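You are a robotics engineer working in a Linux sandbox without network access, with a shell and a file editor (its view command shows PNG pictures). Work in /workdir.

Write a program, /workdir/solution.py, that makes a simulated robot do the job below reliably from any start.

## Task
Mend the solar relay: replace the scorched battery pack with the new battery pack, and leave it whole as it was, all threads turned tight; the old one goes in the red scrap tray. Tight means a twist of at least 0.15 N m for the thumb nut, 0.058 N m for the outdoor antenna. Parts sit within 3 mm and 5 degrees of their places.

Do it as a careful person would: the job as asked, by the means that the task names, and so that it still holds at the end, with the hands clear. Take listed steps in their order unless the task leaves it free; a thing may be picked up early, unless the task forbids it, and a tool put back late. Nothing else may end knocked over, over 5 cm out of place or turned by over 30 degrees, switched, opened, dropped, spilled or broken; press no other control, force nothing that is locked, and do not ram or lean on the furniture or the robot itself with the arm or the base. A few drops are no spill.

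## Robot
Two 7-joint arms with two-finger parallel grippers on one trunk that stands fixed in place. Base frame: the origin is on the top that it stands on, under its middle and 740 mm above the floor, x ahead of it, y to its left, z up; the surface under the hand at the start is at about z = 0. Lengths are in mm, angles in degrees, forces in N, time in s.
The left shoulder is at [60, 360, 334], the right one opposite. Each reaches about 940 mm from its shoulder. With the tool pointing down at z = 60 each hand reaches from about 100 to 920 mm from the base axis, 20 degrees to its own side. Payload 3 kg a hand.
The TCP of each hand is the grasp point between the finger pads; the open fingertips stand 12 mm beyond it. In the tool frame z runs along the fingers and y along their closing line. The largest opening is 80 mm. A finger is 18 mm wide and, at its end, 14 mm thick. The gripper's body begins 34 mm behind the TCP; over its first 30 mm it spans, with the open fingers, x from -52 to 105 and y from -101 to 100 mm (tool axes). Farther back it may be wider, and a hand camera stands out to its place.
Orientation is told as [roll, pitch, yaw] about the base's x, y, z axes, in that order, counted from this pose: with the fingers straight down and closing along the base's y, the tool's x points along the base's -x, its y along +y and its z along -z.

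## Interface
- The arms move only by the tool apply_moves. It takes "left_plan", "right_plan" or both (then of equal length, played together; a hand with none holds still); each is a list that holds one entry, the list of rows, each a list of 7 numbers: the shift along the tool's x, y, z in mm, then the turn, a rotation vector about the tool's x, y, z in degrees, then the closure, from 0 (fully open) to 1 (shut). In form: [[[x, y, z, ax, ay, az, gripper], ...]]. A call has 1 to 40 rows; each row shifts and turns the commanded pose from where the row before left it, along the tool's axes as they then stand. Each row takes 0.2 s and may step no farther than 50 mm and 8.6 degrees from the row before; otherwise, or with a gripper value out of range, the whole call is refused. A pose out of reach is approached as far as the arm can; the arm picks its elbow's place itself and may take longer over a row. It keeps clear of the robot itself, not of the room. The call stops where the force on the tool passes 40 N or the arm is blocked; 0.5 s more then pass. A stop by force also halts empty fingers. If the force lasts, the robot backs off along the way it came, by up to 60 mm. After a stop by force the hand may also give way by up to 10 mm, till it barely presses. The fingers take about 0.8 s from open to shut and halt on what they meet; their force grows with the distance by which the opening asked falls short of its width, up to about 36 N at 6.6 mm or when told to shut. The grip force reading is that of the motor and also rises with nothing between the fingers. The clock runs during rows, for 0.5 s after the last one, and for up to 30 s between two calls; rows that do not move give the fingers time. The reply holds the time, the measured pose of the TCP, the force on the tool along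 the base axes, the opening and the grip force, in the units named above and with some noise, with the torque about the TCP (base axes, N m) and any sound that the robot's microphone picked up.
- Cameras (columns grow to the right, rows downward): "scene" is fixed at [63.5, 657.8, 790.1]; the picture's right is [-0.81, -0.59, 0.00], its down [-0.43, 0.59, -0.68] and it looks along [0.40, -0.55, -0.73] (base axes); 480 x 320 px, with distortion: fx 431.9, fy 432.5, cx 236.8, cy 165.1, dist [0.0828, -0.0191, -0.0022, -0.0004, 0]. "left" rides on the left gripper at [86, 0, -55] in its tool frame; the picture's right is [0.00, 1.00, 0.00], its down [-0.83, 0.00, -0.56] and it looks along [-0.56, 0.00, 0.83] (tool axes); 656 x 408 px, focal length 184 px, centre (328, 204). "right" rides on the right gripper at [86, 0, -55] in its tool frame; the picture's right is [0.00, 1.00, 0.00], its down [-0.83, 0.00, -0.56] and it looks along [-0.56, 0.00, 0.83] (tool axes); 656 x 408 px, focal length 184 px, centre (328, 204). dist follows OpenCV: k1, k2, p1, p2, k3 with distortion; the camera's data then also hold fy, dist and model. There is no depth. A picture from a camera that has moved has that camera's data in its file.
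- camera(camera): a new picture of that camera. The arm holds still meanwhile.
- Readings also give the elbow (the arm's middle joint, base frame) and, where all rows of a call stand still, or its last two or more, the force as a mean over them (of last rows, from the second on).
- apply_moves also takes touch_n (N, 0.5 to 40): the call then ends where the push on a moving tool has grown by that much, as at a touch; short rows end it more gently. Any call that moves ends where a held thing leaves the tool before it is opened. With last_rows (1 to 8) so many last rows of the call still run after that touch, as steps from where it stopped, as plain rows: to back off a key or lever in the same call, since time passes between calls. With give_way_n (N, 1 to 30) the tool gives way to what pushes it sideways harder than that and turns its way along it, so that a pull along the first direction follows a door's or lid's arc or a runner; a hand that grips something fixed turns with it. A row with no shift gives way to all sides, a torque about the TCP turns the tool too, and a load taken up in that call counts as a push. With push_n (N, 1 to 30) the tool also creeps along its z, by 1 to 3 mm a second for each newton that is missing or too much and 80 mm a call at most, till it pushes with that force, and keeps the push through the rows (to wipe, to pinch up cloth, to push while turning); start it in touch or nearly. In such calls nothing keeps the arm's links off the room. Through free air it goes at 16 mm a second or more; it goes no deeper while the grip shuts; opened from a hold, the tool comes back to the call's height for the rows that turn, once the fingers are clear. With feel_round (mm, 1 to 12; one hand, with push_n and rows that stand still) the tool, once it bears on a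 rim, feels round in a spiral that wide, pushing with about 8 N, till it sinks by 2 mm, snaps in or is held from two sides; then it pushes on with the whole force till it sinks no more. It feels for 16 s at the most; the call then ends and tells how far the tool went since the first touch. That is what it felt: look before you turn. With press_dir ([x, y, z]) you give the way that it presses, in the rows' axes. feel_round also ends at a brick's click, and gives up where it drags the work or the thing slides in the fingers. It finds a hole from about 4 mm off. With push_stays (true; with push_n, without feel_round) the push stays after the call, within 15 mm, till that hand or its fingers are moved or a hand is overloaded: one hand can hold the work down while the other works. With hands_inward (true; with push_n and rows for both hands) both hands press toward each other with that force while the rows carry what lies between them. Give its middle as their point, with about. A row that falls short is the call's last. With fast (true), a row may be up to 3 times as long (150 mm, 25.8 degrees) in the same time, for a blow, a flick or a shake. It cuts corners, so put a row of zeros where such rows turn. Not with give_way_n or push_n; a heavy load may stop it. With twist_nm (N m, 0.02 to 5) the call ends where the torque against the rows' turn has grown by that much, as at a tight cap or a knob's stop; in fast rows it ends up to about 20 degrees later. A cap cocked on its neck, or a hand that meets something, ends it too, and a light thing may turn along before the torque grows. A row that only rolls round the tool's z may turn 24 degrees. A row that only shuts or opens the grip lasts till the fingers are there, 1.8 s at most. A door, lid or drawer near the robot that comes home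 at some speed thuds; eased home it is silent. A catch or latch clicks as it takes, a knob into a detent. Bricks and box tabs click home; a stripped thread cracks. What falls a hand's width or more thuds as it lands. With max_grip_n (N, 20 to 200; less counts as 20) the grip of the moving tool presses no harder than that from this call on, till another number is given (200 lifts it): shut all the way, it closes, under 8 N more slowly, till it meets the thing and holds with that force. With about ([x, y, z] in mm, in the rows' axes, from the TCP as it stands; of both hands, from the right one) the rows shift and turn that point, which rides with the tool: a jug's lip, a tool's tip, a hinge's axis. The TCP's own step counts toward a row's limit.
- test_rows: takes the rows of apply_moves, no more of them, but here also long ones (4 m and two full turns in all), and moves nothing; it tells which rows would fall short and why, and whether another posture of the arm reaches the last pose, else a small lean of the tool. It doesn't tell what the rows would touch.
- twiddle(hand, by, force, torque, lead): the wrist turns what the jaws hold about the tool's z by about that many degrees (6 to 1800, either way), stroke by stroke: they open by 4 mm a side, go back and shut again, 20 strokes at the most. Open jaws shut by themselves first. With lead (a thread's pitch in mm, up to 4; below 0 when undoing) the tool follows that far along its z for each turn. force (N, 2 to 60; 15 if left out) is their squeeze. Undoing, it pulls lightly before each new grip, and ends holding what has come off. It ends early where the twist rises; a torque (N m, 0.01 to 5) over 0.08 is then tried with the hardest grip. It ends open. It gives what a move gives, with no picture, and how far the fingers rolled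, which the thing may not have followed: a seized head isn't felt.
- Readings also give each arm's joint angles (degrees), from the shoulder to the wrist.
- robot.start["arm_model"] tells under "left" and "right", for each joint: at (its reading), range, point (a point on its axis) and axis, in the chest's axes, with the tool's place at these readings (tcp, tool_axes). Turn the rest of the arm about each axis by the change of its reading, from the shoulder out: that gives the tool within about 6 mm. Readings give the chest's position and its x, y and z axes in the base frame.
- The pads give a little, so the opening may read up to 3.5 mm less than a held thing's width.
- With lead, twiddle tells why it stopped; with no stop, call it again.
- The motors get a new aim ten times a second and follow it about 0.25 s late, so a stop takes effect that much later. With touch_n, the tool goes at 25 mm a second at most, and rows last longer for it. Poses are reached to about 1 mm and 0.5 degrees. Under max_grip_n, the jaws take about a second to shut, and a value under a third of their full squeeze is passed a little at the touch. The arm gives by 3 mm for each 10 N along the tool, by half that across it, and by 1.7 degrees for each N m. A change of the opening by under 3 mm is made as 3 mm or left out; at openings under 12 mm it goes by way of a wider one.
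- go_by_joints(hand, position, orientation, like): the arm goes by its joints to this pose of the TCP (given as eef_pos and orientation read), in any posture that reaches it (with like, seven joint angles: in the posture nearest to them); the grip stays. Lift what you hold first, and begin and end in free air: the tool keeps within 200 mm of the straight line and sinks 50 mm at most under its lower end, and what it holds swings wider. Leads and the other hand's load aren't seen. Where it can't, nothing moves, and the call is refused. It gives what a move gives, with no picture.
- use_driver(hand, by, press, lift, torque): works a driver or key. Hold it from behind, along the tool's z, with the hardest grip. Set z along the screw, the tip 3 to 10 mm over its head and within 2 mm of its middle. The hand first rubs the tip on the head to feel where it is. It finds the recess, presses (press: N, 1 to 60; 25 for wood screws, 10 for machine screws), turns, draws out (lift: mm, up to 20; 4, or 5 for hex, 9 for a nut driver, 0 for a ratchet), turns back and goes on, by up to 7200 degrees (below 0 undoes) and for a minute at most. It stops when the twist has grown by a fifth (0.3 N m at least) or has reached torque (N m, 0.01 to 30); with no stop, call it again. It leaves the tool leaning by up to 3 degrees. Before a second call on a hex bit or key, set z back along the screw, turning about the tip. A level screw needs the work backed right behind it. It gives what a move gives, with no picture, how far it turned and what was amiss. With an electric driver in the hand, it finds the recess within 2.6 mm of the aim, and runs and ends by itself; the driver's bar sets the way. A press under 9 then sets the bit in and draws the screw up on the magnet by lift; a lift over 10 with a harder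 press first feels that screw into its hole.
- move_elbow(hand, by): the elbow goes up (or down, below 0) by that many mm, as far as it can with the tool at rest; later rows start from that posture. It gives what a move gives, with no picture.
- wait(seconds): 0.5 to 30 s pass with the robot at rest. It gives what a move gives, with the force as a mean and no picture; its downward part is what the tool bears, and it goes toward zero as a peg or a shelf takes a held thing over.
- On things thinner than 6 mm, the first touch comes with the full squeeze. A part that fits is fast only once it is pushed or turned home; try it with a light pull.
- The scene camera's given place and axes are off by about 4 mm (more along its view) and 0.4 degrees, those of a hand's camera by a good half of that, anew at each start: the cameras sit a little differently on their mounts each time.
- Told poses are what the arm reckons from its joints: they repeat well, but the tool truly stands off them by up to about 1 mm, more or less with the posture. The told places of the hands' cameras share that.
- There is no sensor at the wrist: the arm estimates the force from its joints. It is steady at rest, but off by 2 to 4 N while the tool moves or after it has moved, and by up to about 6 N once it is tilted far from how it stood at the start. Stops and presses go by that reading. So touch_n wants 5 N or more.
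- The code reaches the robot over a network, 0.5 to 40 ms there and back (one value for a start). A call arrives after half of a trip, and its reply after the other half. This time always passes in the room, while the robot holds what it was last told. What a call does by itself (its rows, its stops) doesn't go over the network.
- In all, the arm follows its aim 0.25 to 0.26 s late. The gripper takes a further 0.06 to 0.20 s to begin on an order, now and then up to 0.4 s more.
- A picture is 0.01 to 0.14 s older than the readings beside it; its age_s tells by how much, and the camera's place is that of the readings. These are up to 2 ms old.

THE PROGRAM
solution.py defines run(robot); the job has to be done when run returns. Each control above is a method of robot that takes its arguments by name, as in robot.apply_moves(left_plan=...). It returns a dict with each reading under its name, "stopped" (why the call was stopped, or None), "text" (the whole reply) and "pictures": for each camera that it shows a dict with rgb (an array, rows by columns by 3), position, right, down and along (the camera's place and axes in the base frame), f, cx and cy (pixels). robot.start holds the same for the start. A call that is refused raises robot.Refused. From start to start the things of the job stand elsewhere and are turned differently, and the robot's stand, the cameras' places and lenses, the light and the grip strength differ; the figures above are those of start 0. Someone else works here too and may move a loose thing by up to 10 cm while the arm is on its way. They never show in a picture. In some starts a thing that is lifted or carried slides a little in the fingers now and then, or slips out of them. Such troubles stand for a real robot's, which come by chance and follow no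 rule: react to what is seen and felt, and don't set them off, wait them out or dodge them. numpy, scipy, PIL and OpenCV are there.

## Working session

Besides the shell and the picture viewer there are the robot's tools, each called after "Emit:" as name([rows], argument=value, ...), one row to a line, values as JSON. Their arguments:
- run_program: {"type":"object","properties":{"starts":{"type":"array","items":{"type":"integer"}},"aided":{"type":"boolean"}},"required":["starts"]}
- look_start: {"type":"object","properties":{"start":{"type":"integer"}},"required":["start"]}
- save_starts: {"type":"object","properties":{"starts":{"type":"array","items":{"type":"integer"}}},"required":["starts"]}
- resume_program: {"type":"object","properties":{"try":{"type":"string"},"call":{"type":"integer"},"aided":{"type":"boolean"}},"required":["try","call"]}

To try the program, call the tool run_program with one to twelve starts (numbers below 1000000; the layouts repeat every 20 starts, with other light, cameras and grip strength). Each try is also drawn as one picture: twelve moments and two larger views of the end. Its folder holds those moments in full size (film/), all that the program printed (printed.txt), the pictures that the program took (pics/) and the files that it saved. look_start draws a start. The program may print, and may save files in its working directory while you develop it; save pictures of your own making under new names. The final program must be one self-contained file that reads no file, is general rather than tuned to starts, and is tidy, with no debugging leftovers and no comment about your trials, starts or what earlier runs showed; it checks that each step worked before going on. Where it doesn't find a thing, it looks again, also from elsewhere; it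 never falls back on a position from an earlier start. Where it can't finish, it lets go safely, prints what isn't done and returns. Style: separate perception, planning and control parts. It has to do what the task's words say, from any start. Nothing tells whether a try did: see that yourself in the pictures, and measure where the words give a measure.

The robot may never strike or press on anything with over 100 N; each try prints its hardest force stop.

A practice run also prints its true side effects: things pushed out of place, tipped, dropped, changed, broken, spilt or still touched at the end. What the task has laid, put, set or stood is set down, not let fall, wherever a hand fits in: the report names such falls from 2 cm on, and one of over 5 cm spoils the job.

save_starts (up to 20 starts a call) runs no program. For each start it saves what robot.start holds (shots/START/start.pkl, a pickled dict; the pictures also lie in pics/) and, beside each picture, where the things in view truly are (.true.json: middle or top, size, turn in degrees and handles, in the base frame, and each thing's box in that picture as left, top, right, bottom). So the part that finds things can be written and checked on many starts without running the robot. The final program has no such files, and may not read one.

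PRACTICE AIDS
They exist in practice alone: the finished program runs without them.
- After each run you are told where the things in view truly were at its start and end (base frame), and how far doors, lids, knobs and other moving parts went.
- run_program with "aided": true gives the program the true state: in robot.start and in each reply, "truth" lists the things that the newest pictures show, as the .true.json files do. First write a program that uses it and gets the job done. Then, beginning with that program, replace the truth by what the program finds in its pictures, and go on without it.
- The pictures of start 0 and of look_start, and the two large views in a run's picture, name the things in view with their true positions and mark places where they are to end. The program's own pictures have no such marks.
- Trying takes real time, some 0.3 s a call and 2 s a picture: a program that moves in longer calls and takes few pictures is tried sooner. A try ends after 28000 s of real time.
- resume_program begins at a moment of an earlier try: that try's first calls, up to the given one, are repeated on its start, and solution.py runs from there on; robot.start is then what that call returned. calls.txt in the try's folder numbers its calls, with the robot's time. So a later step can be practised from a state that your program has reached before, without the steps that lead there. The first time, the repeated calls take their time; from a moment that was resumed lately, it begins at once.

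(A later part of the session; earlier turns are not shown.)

```bash
cd /workdir; cat src/40_control.py; cat src/26_scene.py
```

```text
# =============================================================================
# Control
# =============================================================================


class Arm:
    """One arm. It reckons the commanded pose, to which the rows are relative."""

    PRECISION = np.repeat([0.4, math.radians(0.25)], 3)

    def __init__(self, robot, side):
        self.robot, self.side, self.reply = robot, side, robot.start
        self.reach, self.mount = Reach(side), Mount()
        self.opening, self.heard = self.width, ""
        self._take_measured(self.reach.yaw_at(self.read("eef_pos"), self.read("joint angles")[6]))

    def read(self, name):
        return self.reply[f"{self.side}_{name}"]

    @property
    def measured(self):
        R = Rotation.from_euler("xyz", self.read("orientation"), degrees=True).as_matrix()
        return Pose(R @ DOWN, self.read("eef_pos"))

    @property
    def width(self):
        return self.read("grip_width")

    def look(self):
        picture = self.robot.camera(camera=self.side)["pictures"][self.side]
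        return View(picture, self.mount, self.measured.t, self.width)

    def _take_measured(self, near_yaw):
        self.commanded, self.certainty = self.measured, np.zeros((6, 6))
        self.stance = stance_of(self.commanded, near_yaw)
        self._reconcile(0.2)

    def _reconcile(self, weight=1.0):
        """Correct the commanded pose by a reading at rest (recursive least squares for a rigid offset)."""
        measured, commanded = self.measured, self.commanded
        gap = np.r_[measured.t - commanded.t, Rotation.from_matrix(measured.R @ commanded.R.T).as_rotvec()]
        effect = np.eye(6)
        effect[:3, 3:] = np.cross(np.eye(3), commanded.t).T
        effect /= self.PRECISION[:, None]
        kept = 0.85 if np.linalg.norm(gap[:3]) < 2.5 else 0.1
        self.certainty = kept * self.certainty + weight * effect.T @ effect
        offset = np.linalg.solve(self.certainty, weight * effect.T @ (gap / self.PRECISION))
        self.commanded = Pose(turn(np.degrees(offset[3:])), offset[:3]) @ commanded
        self.stance = stance_of(self.commanded, self.stance[3])
        log("   gap", gap[:3], np.degrees(gap[3:])) if weight == 1 else None  # DEV

    def _rows(self, stances):
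        """Rows that lead through the stances, and the pose that they end at."""
        rows, pose = [], self.commanded
        for stance in stances:
            step = pose.inverse() @ tool_pose(stance)
            shift, spin = np.round(step.t, 1), np.round(Rotation.from_matrix(step.R).as_rotvec(degrees=True), 2)
            if abs(spin[2]) > 8.5 and np.linalg.norm(shift[:2]) < 0.5:
                shift[:2] = spin[:2] = 0
            pose = pose @ Pose(turn(spin), shift)
            rows.append([*map(float, shift), *map(float, spin), float(np.clip(1 - self.opening / 80, 0, 1))])
        return rows, pose

    def can_follow(self, stances):
        rows, _ = self._rows(stances[::-math.ceil(len(stances) / 40)][::-1])
        try:
            return "fall short" not in self.robot.test_rows(**{f"{self.side}_plan": [rows]})["text"]
        except self.robot.Refused:
            return False

    def _resume(self, stances):
        """After a stop, take up the commanded pose where the arm has got to."""
        if "row's line" in (self.reply["stopped"] or ""):
            way = unit(stances[-1][:3] - stances[0][:3])
            self.stance = np.r_[stances[0][:3] + way * ((self.measured.t - stances[0][:3]) @ way), stances[-1][3:]]
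            self.commanded = tool_pose(self.stance)
        else:
            wound = self.reach.yaw_at(self.measured.t, self.read("joint angles")[6])
            self._take_measured(np.clip(wound, *sorted((stances[0][3], stances[-1][3]))))

    def play(self, stances, **guards):
        """Pass through the stances, one row each. True if a stop ended the move early."""
        for first in range(0, len(stances), 40):
            part = [self.stance, *stances[first:first + 40]]
            rows, self.commanded = self._rows(part[1:])
            self.stance = np.array(part[-1], float)
            self.reply = self.robot.apply_moves(**{f"{self.side}_plan": [rows]}, **guards)
            self.heard += self.reply["text"].partition("heard:")[2]
            if self.reply["stopped"] or "out of reach" in self.reply["text"]:
                self._resume(part)
                if "left the tool" in self.reply["text"]:
                    raise Lost("a part has slipped out")
                return True
        return False

    def raise_elbow(self):
        """Turning the wrist lets the elbow wander sideways, toward the other arm; bring it back up."""
        way, elbow = unit(self.stance[:2] - self.reach.shoulder), self.read("elbow")[:2] - self.reach.shoulder
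        if abs(way[0] * elbow[1] - way[1] * elbow[0]) > 110:
            self.reply = self.robot.move_elbow(hand=self.side, by=200)

    @property
    def swivel(self):
        """How far upper arm or forearm is turned about its length; either drifts while it stands upright."""
        joints = self.read("joint angles")
        return max(abs(joints[2]), 0.7 * abs(joints[4]))

    def unswivel(self):
        """Go by the joints to the same pose with upper arm and forearm turned back."""
        joints = self.read("joint angles")
        like = [-self.reach.sign * float(self.reach.bearing(self.stance)), 0, 0, joints[3], 0, abs(joints[5]),
                float(self.reach.wrist(self.stance))]
        with contextlib.suppress(self.robot.Refused):
            self.reply = self.robot.go_by_joints(hand=self.side, position=self.read("eef_pos"),
                                                 orientation=self.read("orientation"), like=like)
            self._take_measured(self.stance[3])

    def travel(self, stances):
        """Follow a way through free air and come to rest at its end."""
        if self.play([*stances, stances[-1]]):
            self.reach.refused.append(stances[-1])
            raise Blocked("the arm was stopped on its way")
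        self._reconcile()

    def move(self, goal, step=40.0):
        self.travel(between(self.stance, goal, step))

    def rise(self, z, step=20.0):
        if z > self.stance[2]:
            self.move(changed(self.stance, z=z), step)

    def feel_down(self, legs, force):
        """Go down by legs of (height, step) till the push grows by `force`. True on a touch."""
        stances = [self.stance]
        for z, step in legs:
            if z < stances[-1][2]:
                stances += between(stances[-1], changed(self.stance, z=z), step)
        return self.play(stances[1:], touch_n=force)

    def grip(self, opening):
        self.opening = opening
        self.play([self.stance])

    def roll(self, angle, pitch=0.0, step=23.0, **guards):
        """Turn about the tool's axis, clockwise from above, sinking by `pitch` a turn. True if stopped."""
        goal = changed(self.stance, z=self.stance[2] - pitch * angle / 360, yaw=self.stance[3] - angle)
        return self.play(list(np.linspace(self.stance, goal, math.ceil(abs(angle) / step) + 1)[1:]), **guards)

    def turn_about(self, axis, angle):
        """Screw the tool clockwise about an upright axis that need not be its own."""
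        start, first = self.stance, Pose.flat(*axis[:2]).inverse() @ tool_pose(self.stance)
        self.play([stance_of(Pose.flat(*axis[:2], -PITCH * a / 360, -a) @ first, start[3] - a)
                   for a in np.linspace(0, angle, math.ceil(abs(angle) / 8) + 1)[1:]])

    def wind(self, angle, sweep, opening, **guards):
        """Turn a threaded part by regripped strokes between two yaws. Returns the angle that a stop left undone."""
        first, last = sweep[::-1] if angle > 0 else sweep
        while abs(angle) > 1:
            if abs(last - self.stance[3]) < min(abs(angle), 40):
                self.grip(opening)
                self.roll(self.stance[3] - first)
            if self.opening:
                self.grip(0)
            yaw = self.stance[3]
            stopped = self.roll(math.copysign(min(abs(angle), abs(last - yaw)), angle), PITCH, **guards)
            angle -= yaw - self.stance[3]
            if stopped:
                return angle
        return 0

    def twiddle(self, angle, torque):
        """Screw on gently. True if the twist has risen to the torque; the jaws end open."""
        self.reply = self.robot.twiddle(hand=self.side, by=angle, force=15, torque=torque, lead=PITCH)
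        self._take_measured(self.stance[3])
        self.opening = self.width
        return "rose to the torque" in self.reply["text"]

    def try_twist(self, angle, opening):
        """Grip, turn on by an angle and let go. Returns by how much the twist on the wrist fell as the jaws opened."""
        self.grip(0)
        self.roll(angle, step=2)
        held = self.read("wrist_torque")[2]
        self.grip(opening)
        return held - self.read("wrist_torque")[2]


FOUND = 0.3
TIPS = [(0, 0, 0), (22, 0, 0), (-22, 0, 0), (0, 22, 0), (0, -22, 0), (0, 45, 0), (0, -45, 0)]


def best(*fits):
    return max(fits, key=lambda fit: fit.quality)


def settled(part, pose, floor):
    """The pose in which a part comes to rest on a floor if it is let go a little tipped."""
    way = part.ways[part.way_of(pose)]
    yaw = Pose(pose.R @ way.T).yaw
    return Pose.flat(*(pose @ part.model.centre)[:2], floor, yaw) @ resting(part.model, way)


def is_sure(fit):
    return fit.quality > 0.5 or (fit.quality > FOUND and fit.edges > 0.7)


class Scene:
    """What is believed to be where; pictures keep it up to date."""

    def __init__(self):
        self.wood = self.around = self.leaflet = None
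        self.base, self.tray = Thing("relay", BASE, Pose()), Thing("tray", TRAY, Pose())
        self.parts = relay_parts()
        self.old_pack, self.new_pack = self.parts[-2:]
        self.new_pack.where = "table"
        self.place_relay(Pose())

    def relay(self):
        """The base with the parts on it, the one that shows most first."""
        fitted = [part for part in self.parts if part.where == "relay"]
        return sorted([self.base, *fitted], key=lambda thing: thing.model is not COVER)

    def things(self, *without):
        everything = [self.leaflet, self.tray, self.base, *[part for part in self.parts if part.where]]
        return [thing for thing in everything if thing not in without]

    @contextlib.contextmanager
    def without(self, parts):
        """The scene as it would be with these parts gone."""
        places = [part.where for part in parts]
        for part in parts:
            part.where = None
        yield
        for part, where in zip(parts, places):
            part.where = where

    def heights(self, *without):
        return height_map(self.things(*without), self.around)

    def place_relay(self, pose):
        self.base.pose = Pose.flat(*pose.t[:2], 0, pose.yaw)
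        for part in self.parts:
            if part.where == "relay":
                part.pose = self.base.pose @ part.slot

    def update(self, body, fit):
        """Take over the place and yaw that a fit gives a resting body."""
        thing, period = body[0], body[0].model.period
        if self.base in body:
            self.place_relay(fit.things[body.index(self.base)].pose)
        elif 1 < thing.pose.tilt < 179:
            thing.pose = fit.pose
        else:
            turned = wrap(fit.pose.yaw - thing.pose.yaw, period) if period else 0
            thing.pose = Pose(turn([0, 0, turned]) @ thing.pose.R, (*fit.pose.t[:2], thing.pose.t[2]))

    def survey(self, views):
        """Find everything in pictures of the whole table. False if something is missing."""
        self.wood = bare_wood(views)
        self.leaflet = find_leaflet(self.wood, views)
        if self.leaflet is None:
            return False
        self.around = surroundings(self.wood)
        relay, mount, middle = self.relay(), views[0].mount, np.array([400, 50])
        trials = []
        for fit in search(relay, views, [self.leaflet], middle, 520):
            mount.error = Pose()
            trials.append((fit_mount(fit.things, views, [self.leaflet]), mount.error))
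        fit, mount.error = max(trials, key=lambda trial: trial[0].quality, default=(None, Pose()))
        log("survey", [round(float(f.quality), 2) for f, _ in trials], mount.vector())  # DEV
        if fit is None or fit.quality < FOUND:
            return False
        self.update(relay, fit)
        self.leaflet = fit_pose([self.leaflet], views, relay).things[0]
        known = [self.leaflet, *relay]
        for thing in (self.tray, self.new_pack):
            fits = search([thing], views, known, middle, 520)
            log("survey", thing.name, [round(float(f.quality), 2) for f in fits])  # DEV
            if not fits or fits[0].quality < FOUND:
                return False
            self.update([thing], fits[0])
            known.append(thing)
        return True

    def calibrate(self, views):
        """Fit a camera's mount and the relay's pose together."""
        relay = self.relay()
        fit = fit_mount(relay, views, self.things(*relay))
        log("calibrate", fit.quality, views[0].mount.vector())  # DEV
        views[0].mount.known = fit.quality > 0.55
        if views[0].mount.known:
            self.update(relay, fit)
        return views[0].mount.known

    def follow(self, thing, views, span=130):
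        """Bring a resting thing's pose up to date, searching if it has been moved. False if it isn't seen."""
        body = self.relay() if thing in self.relay() else [thing]
        others = self.things(*body)
        fit = fit_pose(body, views, others, STILL)
        if thing in (self.old_pack, self.new_pack) and body == [thing] and thing.pose.tilt < 1:
            fit = best(fit, fit_pose([thing.at(fit.pose @ Pose.flat(0, 0, 0, 180))], views, others))
        if not is_sure(fit) and span and thing.pose.tilt < 1:
            log("  weak", thing.name, fit.quality)  # DEV
            found = best(fit, *search(body, views, others, body[0].pose.t, span))
            fit = found if found.quality > 1.3 * fit.quality else fit
        report("follow", body[0].name, fit, body[0])  # DEV
        if fit.quality < FOUND:
            return False
        self.update(body, fit)
        return True

    def follow_thread(self, part, view):
        """Follow the relay while the hand is at a threaded part. Returns by how much it has turned about that."""
        body, yaw = [part, *[thing for thing in self.relay() if thing is not part]], self.base.pose.yaw
        axis = Pose.flat(*part.pose.t[:2])
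        moves = [axis @ Pose.flat(0, 0, 0, angle) @ axis.inverse() for angle in range(-24, 25, 8)]
        fit = best(*[fit_pose([thing.at(move @ thing.pose) for thing in body], [view], self.things(*body), STILL)
                     for move in moves])
        report("thread", part.name, fit, part)  # DEV
        if fit.quality < FOUND:
            raise Lost("the relay is not where it was")
        self.update(body, fit)
        return abs(wrap(self.base.pose.yaw - yaw))

    def is_hidden(self, thing, view):
        """Whether other things stand between the camera and the place where a loose thing should be."""
        return thing not in self.relay() and len(outline(view, [thing], self.things(thing))[0]) < 12

    def is_unmoved(self, part, view):
        before = part.pose.t
        return self.is_hidden(part, view) or self.follow(part, [view], 0) and np.linalg.norm(part.pose.t - before) < 2.5

    def review(self, views, missing):
        """Update all resting things that these pictures show well, but for a missing one."""
        for thing in [self.base, self.tray, *[part for part in self.parts if part.where == "table"]]:
            if thing is not missing and sum(np.linalg.norm(view.camera.t - thing.centre) < 380
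                                            and view.contains(view.project(thing.centre), 30) for view in views) > 1:
                self.follow(thing, views)

    def follow_held(self, part, view):
        """Measure how a part sits in the fingers; it is left as believed where the picture doesn't tell."""
        others, axes = self.things(part), view.hand.pose.R
        spread = IN_HAND if part.model.period else ROUND_IN_HAND
        fit = fit_pose([part], [view], others, spread, axes)
        if fit.edges < 0.65:
            log("  weak held", part.name, fit.quality, fit.edges)  # DEV
            lower = [part.at(part.pose.shifted(z=-z)) for z in (4, 8, 13)]
            slid = best(*[fit_pose([guess], [view], others, spread, axes) for guess in lower])
            fit = slid if slid.quality > 1.2 * fit.quality else fit
        report("held", part.name, fit, part)  # DEV
        if fit.edges > 0.5 and fit.area > 0.3:
            part.pose = fit.pose

    def locate(self, part, views, middle, span):
        """Find a part however it has come to lie: in its slot, on something level or propped up. False if unseen."""
        others = self.things(part)
        surface = np.max([tops(thing) for thing in others if thing is not self.leaflet], axis=0)
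        props = grown(surface, part.model.radius)

        def on_surface(places):
            return places + np.outer(cell_values(surface, places), (0, 0, 1))

        def on_props(places):
            return np.vstack([places[cell_values(props, places) > z] + (0, 0, z) for z in range(0, 80, 8)])

        def rate(fits):
            """Of poses that fit alike, those that are borne, level and upright are the likelier."""
            for fit in fits:
                tipped = min(abs(fit.pose.tilt - Pose(way).tilt) for way in part.ways) > 1.5
                fit.quality *= plausibility(fit.things[0], surface) * 0.9 ** (tipped + (fit.pose.tilt > 45))
            return sorted(fits, key=lambda fit: -fit.quality)

        ways = [resting(part.model, way) for way in part.ways]
        fits = rate(search([part], views, others, middle, span, ways, on_surface, tries=round(4 + 90 / part.model.radius)))
        guesses = [fit.things for fit in fits[:4]] + ([[part]] if part.where else [])
        fits += rate([fit_pose(guess, views, others, FREE) for guess in guesses])
        for yaw in (0, 180):
            home = self.base.pose @ part.slot @ Pose.flat(0, 0, part.turns * PITCH, yaw)
            fits.append(fit_pose([part.at(home)], views, others, SEATED))
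        if best(*fits).quality < 0.5 and len(on_props(square(middle, span, 8))):
            ways = [resting(part.model, turn(tip) @ way) for way in part.ways for tip in TIPS]
            fits += rate(search([part], views, others, middle, span, ways, on_props, FREE))
        fit = best(*fits)
        log("  cands", *[f"{f.quality:.2f}@{f.things[0].centre.round().astype(int).tolist()}t{f.pose.tilt:.0f}" for f in sorted(fits, key=lambda f: -f.quality)[:4]])  # DEV
        report("locate", part.name, fit, part)  # DEV
        if fit.quality < FOUND:
            return False
        self.settle(part, fit.pose)
        return True

    def settle(self, part, pose):
        """Note a part's pose, turned as little as its symmetry allows, and tell from it where the part is."""
        if part.model.period == 180:
            pose = min(pose, pose @ Pose.flat(0, 0, 0, 180), key=lambda p: -p.R[:, 0] @ part.pose.R[:, 0])
        elif not part.model.period and 3 < pose.tilt < 177:
            if part.model is SLEEVE and pose.tilt > 90:
                pose = flipped(pose)
            pose = pose @ Pose.flat(0, 0, 0, math.degrees(math.atan2(-pose.R[2, 1], -pose.R[2, 0])))
        in_slot = (self.base.pose @ part.slot).inverse() @ pose
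        in_tray = self.tray.pose.inverse() @ pose @ part.model.centre
        turned = abs(wrap(in_slot.yaw, 180)) if part.model.period else 0
        level = settled(part, pose, 0)
        if np.linalg.norm(in_slot.t[:2]) < 3.5 and max(in_slot.tilt, turned) < 6 and pose.t[2] < STUD_TOP:
            part.where = "studs"
        elif part is self.old_pack and (np.abs(in_tray) < (62, 42, 26)).all() and abs(wrap(pose.tilt, 90)) < 12:
            part.where = "tray"
        elif abs(level.tilt - pose.tilt) < 4 and abs((level.t - pose.t)[2]) < 2.2:
            part.where, pose = "table" if level.tilt < 1 else "astray", level
        else:
            part.where = "astray"
        part.pose = pose
        log("  settled", part.where, pose.t, pose.tilt)  # DEV

    def is_seated(self, part, views):
        fit = fit_pose([part], views, self.things(part), SEATED, reaches=(4, 3, 2, 2))
        report("seated", part.name, fit, part)  # DEV
        turned = abs(fit.move.yaw) if part.model.period else 0
        return (fit.quality > FOUND and np.linalg.norm(fit.pose.t - part.pose.t) < 2.5
                and max(turned, fit.pose.tilt) < 4)

    def relay_is_flat(self, view):
        relay = self.relay()
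        fit = fit_pose(relay, [view], self.things(*relay), LIFTED)
        report("flat", relay[0].name, fit, relay[0])  # DEV
        return fit.quality > FOUND and fit.pose.tilt < 1.5 and fit.pose.t[2] - relay[0].pose.t[2] < 2
```

```bash
cd /workdir; cat dev/vis.py; cat src/15_models.py src/17_parts.py; ls runs/047_start1111/pics | sed -n 70,85p; grep -v "^#" runs/047_start1111/printed.txt | tail -30 | cut -c1-250
```

```text
import json,glob,sys,os
import numpy as np, cv2
G=globals()
for f in sorted(glob.glob('/workdir/src/*.py')): exec(open(f).read(),G)
def log(*a): print(*a)
def report(tag,name,fit,thing): print(tag,name,f'q{fit.quality:.2f} e{fit.edges:.2f} a{fit.area:.2f} n{fit.count}',fit.pose.t-thing.pose.t,round(fit.pose.tilt,1))
def load(path,mount,w,tcp=None):
    p=json.load(open(path[:-4]+'.json')); p['rgb']=cv2.imread(path)[...,::-1]
    R=np.column_stack([p['right'],p['down'],p['along']]); v=View(p,mount,tcp if tcp is not None else (Pose(R,p['position'])@CAMERA_IN_TOOL.inverse()).t,w); v.name=os.path.basename(path); return v
def draw(v,things,others=(),s=3,pad=15,crop=True,hand=False):
    im=cv2.resize((np.clip(v.image,0,1)*255).astype(np.uint8),None,fx=s,fy=s,interpolation=cv2.INTER_CUBIC)
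    pts,pix,nr,col=outline(v,things,others)
    if hand:
        g=np.mgrid[0:656:3,0:408:3].reshape(2,-1).T.astype(float); c=v.cast(g,[])[1]
        for q in g[c==HAND]: cv2.circle(im,tuple(((q+.5)*s).astype(int)),1,(255,0,255),-1)
    if len(pix):
        off,conf=trace(v,pix,nr,col,2.5)
        for q,o,c in zip(pix,off,conf):
            cv2.circle(im,tuple(np.rint(((q+.5)*s-.5)*16).astype(int)),18,(0,255,0) if abs(o)<.9 and c>.25 else (255,0,255) if c>.25 else (0,255,255),-1,cv2.LINE_AA,4)
    if crop:
        c=np.clip(v.project(np.vstack([t.pose@t.model.corners for t in things])),0,v.size-1)
        lo=np.maximum(c.min(0)-pad,0).astype(int)*s; hi=(c.max(0)+pad).astype(int)*s
        im=im[lo[1]:hi[1],lo[0]:hi[0]]
    return np.ascontiguousarray(im[::-1,::-1])
def sheet(ims,out='/workdir/pics/m.png',W=1400,H=None):
    if H: ims=[cv2.resize(i,None,fx=min(H/i.shape[0],W/i.shape[1]),fy=min(H/i.shape[0],W/i.shape[1]),interpolation=cv2.INTER_AREA) for i in ims]
    x=y=h=0; pl=[]
    for i in ims:
        if x+i.shape[1]>W and x: x=0; y+=h; h=0
        pl.append((x,y)); x+=i.shape[1]+3; h=max(h,i.shape[0]+3)
    S=np.zeros((y+h,max(a+i.shape[1] for (a,b),i in zip(pl,ims)),3),np.uint8)
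    for (a,b),i in zip(pl,ims): S[b:b+i.shape[0],a:a+i.shape[1]]=i
    cv2.imwrite(out,S[...,::-1])
def ortho(v,pose,z,lx,ly,s=6):
    X,Y=np.meshgrid(np.arange(-lx*s/2,lx*s/2)/s,-np.arange(-ly*s/2,ly*s/2)/s)
    px=v.project(pose@np.stack([X,Y,np.full(X.shape,z)],-1)).astype(np.float32)
    im=(np.clip(cv2.remap(v.image,px,None,cv2.INTER_CUBIC),0,1)*255).astype(np.uint8)
    for k in range(-int(lx/20)*10,int(lx/2)+1,10):
        for j in range(-int(ly/20)*10,int(ly/2)+1,10): cv2.circle(im,(int(lx*s/2+k*s),int(ly*s/2-j*s)),3 if k==0 or j==0 else 1,(0,255,0),-1)
    return im

import pickle,time
np.set_printoptions(precision=1,suppress=True)
F=Pose.flat
def runviews(d,mounts=None):
    mounts=mounts or {'left':Mount(),'right':Mount()}
    P=pickle.load(open(d+'/pics.pkl','rb')); fs=sorted(f for f in glob.glob(d+'/pics/*.png') if not os.path.basename(f).startswith('000'))
    vs=[]
    for p,f in zip(P,fs):
        v=load(f,mounts[p['side']],p['w'],p['pos']); v.truth=p['truth']; v.side=p['side']; v.n=p['n']; vs.append(v)
    return vs
def state(d,i):
    """view i of a run with the believed scene before it was used"""
    P=pickle.load(open(d+'/pics.pkl','rb')); fs=sorted(f for f in glob.glob(d+'/pics/*.png') if not os.path.basename(f).startswith('000'))
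    fs.sort(key=lambda f:int(os.path.basename(f).split('_')[0])); fs=fs[-len(P):]; p=P[i]; m=Mount(); m.error=Pose(*p['mount']); m.known=True
    v=load(fs[i],m,p['w'],p['pos']); v.truth=p['truth']; sc=Scene()
    sc.base.pose=Pose(*p['base']); sc.tray.pose=Pose(*p['tray']); sc.leaflet=p['leaflet'] and Thing('leaflet',LEAFLET,Pose(*p['leaflet']))
    for q,(w,R,t) in zip(sc.parts,p['parts']): q.where=w; q.pose=Pose(R,t)
    return v,sc
def held_views(d):
    P=pickle.load(open(d+'/pics.pkl','rb'))
    return [(i,[w for w,_,_ in p['parts']].index('hand')) for i,p in enumerate(P) if 'parts' in p and 'hand' in [w for w,_,_ in p['parts']]]
import io,zlib,base64
class _Un(pickle.Unpickler):
    def persistent_load(s,k): return G.get(k)
def step(d,i):
    j=Job.__new__(Job); j.__dict__.update(_Un(io.BytesIO(zlib.decompress(base64.b64decode(pickle.load(open(f'{d}/step{i}.pkl','rb'))[2])))).load()); j.scene.around=surroundings(j.scene.wood); return j
def locates(d):
    """(pic indices, step) of each locate in a run"""
    import re
    out=[]; pics=[]; step=0
    for l in open(d+'/log.txt'):
        if l.startswith('====='): step=int(l.split()[1])
        m=re.match(r'#\d+ pic (\d+)',l)
        if m: pics.append(int(m[1]))
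        if re.match(r'LOST|RETRY|DROP|  settled|   locate ',l) and not l.startswith('   locate '): pics=[]
        if l.startswith('   locate '): out.append((pics[-3:],step,l.split(' q ')[0][10:])); pics=[]
    return out
def lost_state(d,pics,name):
    vs=[state(d,i)[0] for i in pics]; sc=state(d,pics[-1])[1]
    for v in vs: v.mount=vs[0].mount
    c=[p for p in sc.parts if p.name==name and p.where in (None,'astray')] or [p for p in sc.parts if p.name==name]
    return vs,sc,c[0]
STUDS = ((44, 0), (-44, 0))
POST = (-70, 26)
STUD_TOP = 76
PITCH = 1.0
ALL_ROUND = tuple(range(0, 360, 15))

BASE = Model(
    [box(GREY, 184.3, 100, 5, 10, cut=3, bevel=0.7, marks=[(ANY, rect(72, 41.6, 10))])]
    + [box(DARK, 164.3, 3.4, 10, 13.35, y=side * 42.3) for side in (1, -1)]
    + [box(DARK, 3.4, 80, 10, 13.35, x=side * 84.4) for side in (1, -1)]
    + [rod(ANY, [(4.6, 10), (4.6, STUD_TOP)], x, y, 10, traced=False) for x, y in (*STUDS, POST)], 6)
COVER = Model(
    [box(GREY, 180.3, 96, 0, 57, cut=2, bevel=0.4,
         marks=[(NAVY, rect(125.1, 17.6, 57, 10.1, side * 35.1)) for side in (1, -1)]
         + [(DARK, ring(3.6, 57, x, y, 10)) for x, y in STUDS] + [(DARK, ring(4.15, 57, *POST, 10))]),
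     box(GREY, 14, 44, 57, 75, traced=False)], 6)
NUT = Model([rod(BLUE, [(12.9, 4.8), (12.9, 15.45), (12.35, 16)], marks=[(HOLE, ring(3, 16, n=10))]),
             rod(BLUE, [(7.2, 0), (7.2, 4.8)]), rod(HOLE, [(3, -0.01), (3, 0.01)], n=10)], 3, period=0)
ANTENNA = Model([rod(DARK, [(5.4, 24.2), (4.93, 92.8), (2.9, 96)], n=12),
                 rod(DARK, [(7.3, 0), (7.3, 24.2)], n=12)], 3, period=0)
SLEEVE = Model([rod(WHITE, [(8, 0), (8, 14)], marks=[(HOLE, ring(3.4, 14, n=10))]),
                rod(HOLE, [(3.4, -0.01), (3.4, 0.01)], n=10)], 2.5, period=0)
CLAMP = Model([box(ORANGE, 107.4, 20, 0, 4, cut=1.5, marks=[(ANY, ring(3.4, 4, x, y, 10)) for x, y in STUDS]),
               box(ORANGE, 39.1, 13, 4, 15, bevel=0.4)], 3, period=180)
BOARD = Model([box(RED, 111.5, 43.9, 0, 1.6, cut=1.5, marks=[(ANY, ring(3.7, 1.6, x, y, 10)) for x, y in STUDS]),
               box(RED, 30.5, 23.9, 1.6, 12.25, marks=[(WHITE, rect(30.3, 23.7, 12.25))])], 4, period=180)
NEW_PACK = Model([box(BLUE, 67.9, 37.8, 0, 20, cut=1.5, bevel=1.7,
                      marks=[(WHITE, rect(39.3, 20, 20, -7)), (YELLOW, rect(7.7, 16.6, 20, 22.6))])], 3)
OLD_PACK = Model([box(BROWN, 67.6, 37.3, 0, 20, cut=1.5, bevel=1.9,
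                      marks=[(WHITE, rect(23, 20, 20, -15.3)), (SOOT, ring(12.5, 20, 13.5))])], 3)
TRAY_FLOOR = 4
TRAY = Model([box(RED, 139.3, 99.5, 0, TRAY_FLOOR, cut=3, traced=False)]
             + [box(RED, 135, 3.3, TRAY_FLOOR, 23.6, y=side * 48.1) for side in (1, -1)]
             + [box(RED, 3.3, 95, TRAY_FLOOR, 23.6, x=side * 68) for side in (1, -1)], 6, period=180)
LEAFLET = Model([Solid(GREY, rect(420, 170, 0, y=-11), rect(420, 2, 265, y=39))], 14)
MAST = Model([rod(ANY, [(55, 0), (55, 60)]), box(ANY, 190, 64, 60, 107, x=-27), box(ANY, 140, 44, 107, 900, x=-60)], 50)
SHOULDER = Model([rod(ANY, [(100, 0), (100, 900)])], 50)
FIXTURES = [Thing("mast", MAST, Pose()), *[Thing("shoulder", SHOULDER, Pose.flat(60, y)) for y in (360, -360)]]


DOWN = np.diag([-1.0, 1.0, -1.0])
LYING, OVER = (0, 90, 0), (0, 180, 0)
ACROSS, ALONG, ENDWISE = (0, 0, 0), (0, 0, 90), (90, 0, 0)
BACKS = (2, 5.5, 8.5, 10.5)


class Grip:
    """The tool's pose in a part's frame, with the jaws' opening on the way there and their reading on the part.

    proper: the part can be fitted with it. cost: how much less it is liked than the usual grip.
    """

    def __init__(self, pose, opening, width, proper=False, cost=0.0):
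        self.pose, self.opening, self.width, self.proper, self.cost = pose, opening, width, proper, cost


class Part(Thing):
    """A part of the relay.

    slot: its place in the relay. height, opening, width, yaws: of its usual grip from above.
    ways: the turns, other than upright, in which it can lie; those that are soonest set right come first.
    holds: how else it can be pinched, as the direction of the closing line, the width and points between the pads.
    tip: the greatest tilt at which it may be let go on the table and still settles upright.
    turns, torque: of its thread, if it has one, and the twist at which that is tight (N m).
    where: "relay" (fitted), "studs" (loose in its slot), "table" (upright), "astray", "tray", "hand" or None.
    """

    def __init__(self, name, model, slot, height, opening, width, yaws=ALL_ROUND, ways=(), holds=(),
                 tip=0, turns=0, torque=0.0):
        super().__init__(name, model, Pose())
        self.slot, self.where = Pose.flat(*slot), "relay"
        self.height, self.opening, self.width, self.yaws = height, opening, width, yaws
        self.ways, self.holds = [turn(way) for way in ((0, 0, 0), *ways)], holds
        self.tip, self.turns, self.torque = tip, turns, torque

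    def way_of(self, pose):
        """Index of the way of lying that a pose is nearest to."""
        return int(np.argmax([way[2] @ pose.R[2] for way in self.ways]))

    def upright_grips(self, proper=True):
        shifts = (0, 20, -20) if self.model in (OLD_PACK, NEW_PACK) else (0,)
        return [Grip(Pose.flat(shift, 0, self.height, yaw) @ Pose(DOWN), opening, self.width, proper and not shift,
                     5 * abs(shift) + 8 * (self.opening - opening))
                for yaw in (self.yaws if self.model.period else [0]) for shift in shifts
                for opening in (self.opening, self.width + 6)]

    def leaning_grips(self):
        """Grips from all sides of each hold, with the middle of the pads (best) or with their corners."""
        grips = []
        for closing, width, points in self.holds:
            sides, leans = (0, 180), range(0, 360, 6)
            if not self.model.period:
                sides, leans = (sides, (90, 270)) if closing == ENDWISE else ((0,), leans)
            for side, lean in itertools.product(sides, leans):
                R = turn(closing) @ turn([0, 0, side]) @ DOWN @ turn([0, lean, 0])
                for (rank, point), aside, back in itertools.product(enumerate(points), (0, 3.5, -3.5, 7, -7), BACKS):
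                    pose = Pose(R, point + R @ (aside, 0, -back))
                    cost = 200 + 6 * back + 8 * abs(aside) + 50 * bool(rank)
                    grips += [Grip(pose, min(80, width + 11), width, cost=cost),
                              Grip(pose, width + 5, width, cost=cost + 50)]
        return grips


def flipped(sleeve):
    """The same pose of a sleeve, whose ends are alike, counted from its other end."""
    return sleeve @ Pose(turn(OVER), (0, 0, SLEEVE.height))


def on_axis(*heights):
    return [(0, 0, z) for z in heights]


def relay_parts():
    """The parts in the order in which they come off, and the new pack last."""
    antenna = dict(height=71, opening=22, width=9.6, ways=[(0, 92, 0)], turns=3, torque=0.058,
                   holds=[(ACROSS, 9.7, on_axis(66, 86, 46)), (ACROSS, 14, on_axis(12, 3, 21))])
    nut = dict(height=14.5, opening=32, width=24.4, ways=[LYING, (0, 40, 0), OVER], tip=18, turns=6, torque=0.15,
               holds=[(ACROSS, 24.4, on_axis(10.4, 14, 6.5)), (ACROSS, 14, on_axis(1.5)),
                      (ENDWISE, 15.6, [(0, 0, 8), (5, 0, 8), (-5, 0, 8)])])
    cover = dict(height=71, opening=32, width=13.9, yaws=(90, 270), tip=6, holds=[(ALONG, 13.9, on_axis(70))])
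    board = dict(height=15.3, opening=42, width=22.9, yaws=(0, 180), ways=[OVER], tip=18,
                 holds=[(ACROSS, 22.9, on_axis(8)), (ALONG, 30, on_axis(8)),
                        (ACROSS, 43.5, [(x, 0, 1) for x in (0, 48, -48)])])
    sleeve = dict(height=14.5, opening=28, width=15.1, yaws=(-15, 0, 15, 165, 180, 195), ways=[LYING], tip=24,
                  holds=[(ACROSS, 15.1, on_axis(8, 12.5)), (ENDWISE, 13.6, [(0, 0, 7), (5.5, 0, 7), (-5.5, 0, 7)])])
    clamp = dict(height=17.3, opening=28, width=13.0, yaws=(0, 180), ways=[(105, 0, 0), (-105, 0, 0), OVER], tip=42,
                 holds=[(ACROSS, 13, on_axis(10)), (ALONG, 38.8, on_axis(12)),
                        (ACROSS, 19.6, [(x, 0, 2) for x in (0, 46, -46)])])
    pack = dict(height=23.4, opening=54, width=37.4, yaws=(0, 180), tip=24,
                ways=[(90, 0, 0), (-90, 0, 0), LYING, (0, -90, 0), OVER],
                holds=[(ACROSS, 37.4, [*on_axis(10, 15, 4), (24, 0, 10), (-24, 0, 10)]),
                       (ALONG, 67.6, on_axis(10, 15, 4)), (ENDWISE, 19.6, [(0, y, 10) for y in (0, 12, -12)])])
    return [Part("antenna", ANTENNA, (*POST, 67), **antenna),
            *[Part("thumb nut", NUT, (*stud, 67), **nut) for stud in STUDS],
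            Part("cover", COVER, (0, 0, 10), **cover),
            Part("board", BOARD, (0, 0, 48), **board),
            *[Part("sleeve", SLEEVE, (*stud, 34), **sleeve) for stud in STUDS],
            Part("clamp", CLAMP, (0, 0, 30), **clamp),
            Part("old pack", OLD_PACK, (0, 0, 10), **pack),
            Part("new pack", NEW_PACK, (0, 0, 10), **pack)]


225_right.png
230_right.json
230_right.png
236_right.json
236_right.png
239_right.json
239_right.png
242_right.json
242_right.png
247_right.json
247_right.png
253_right.json
253_right.png
256_right.json
256_right.png
259_right.json
Not done: the cover could not be moved; the antenna is not in the relay; the thumb nut is not in the relay; the thumb nut is not in the relay; the cover is not in the relay
```

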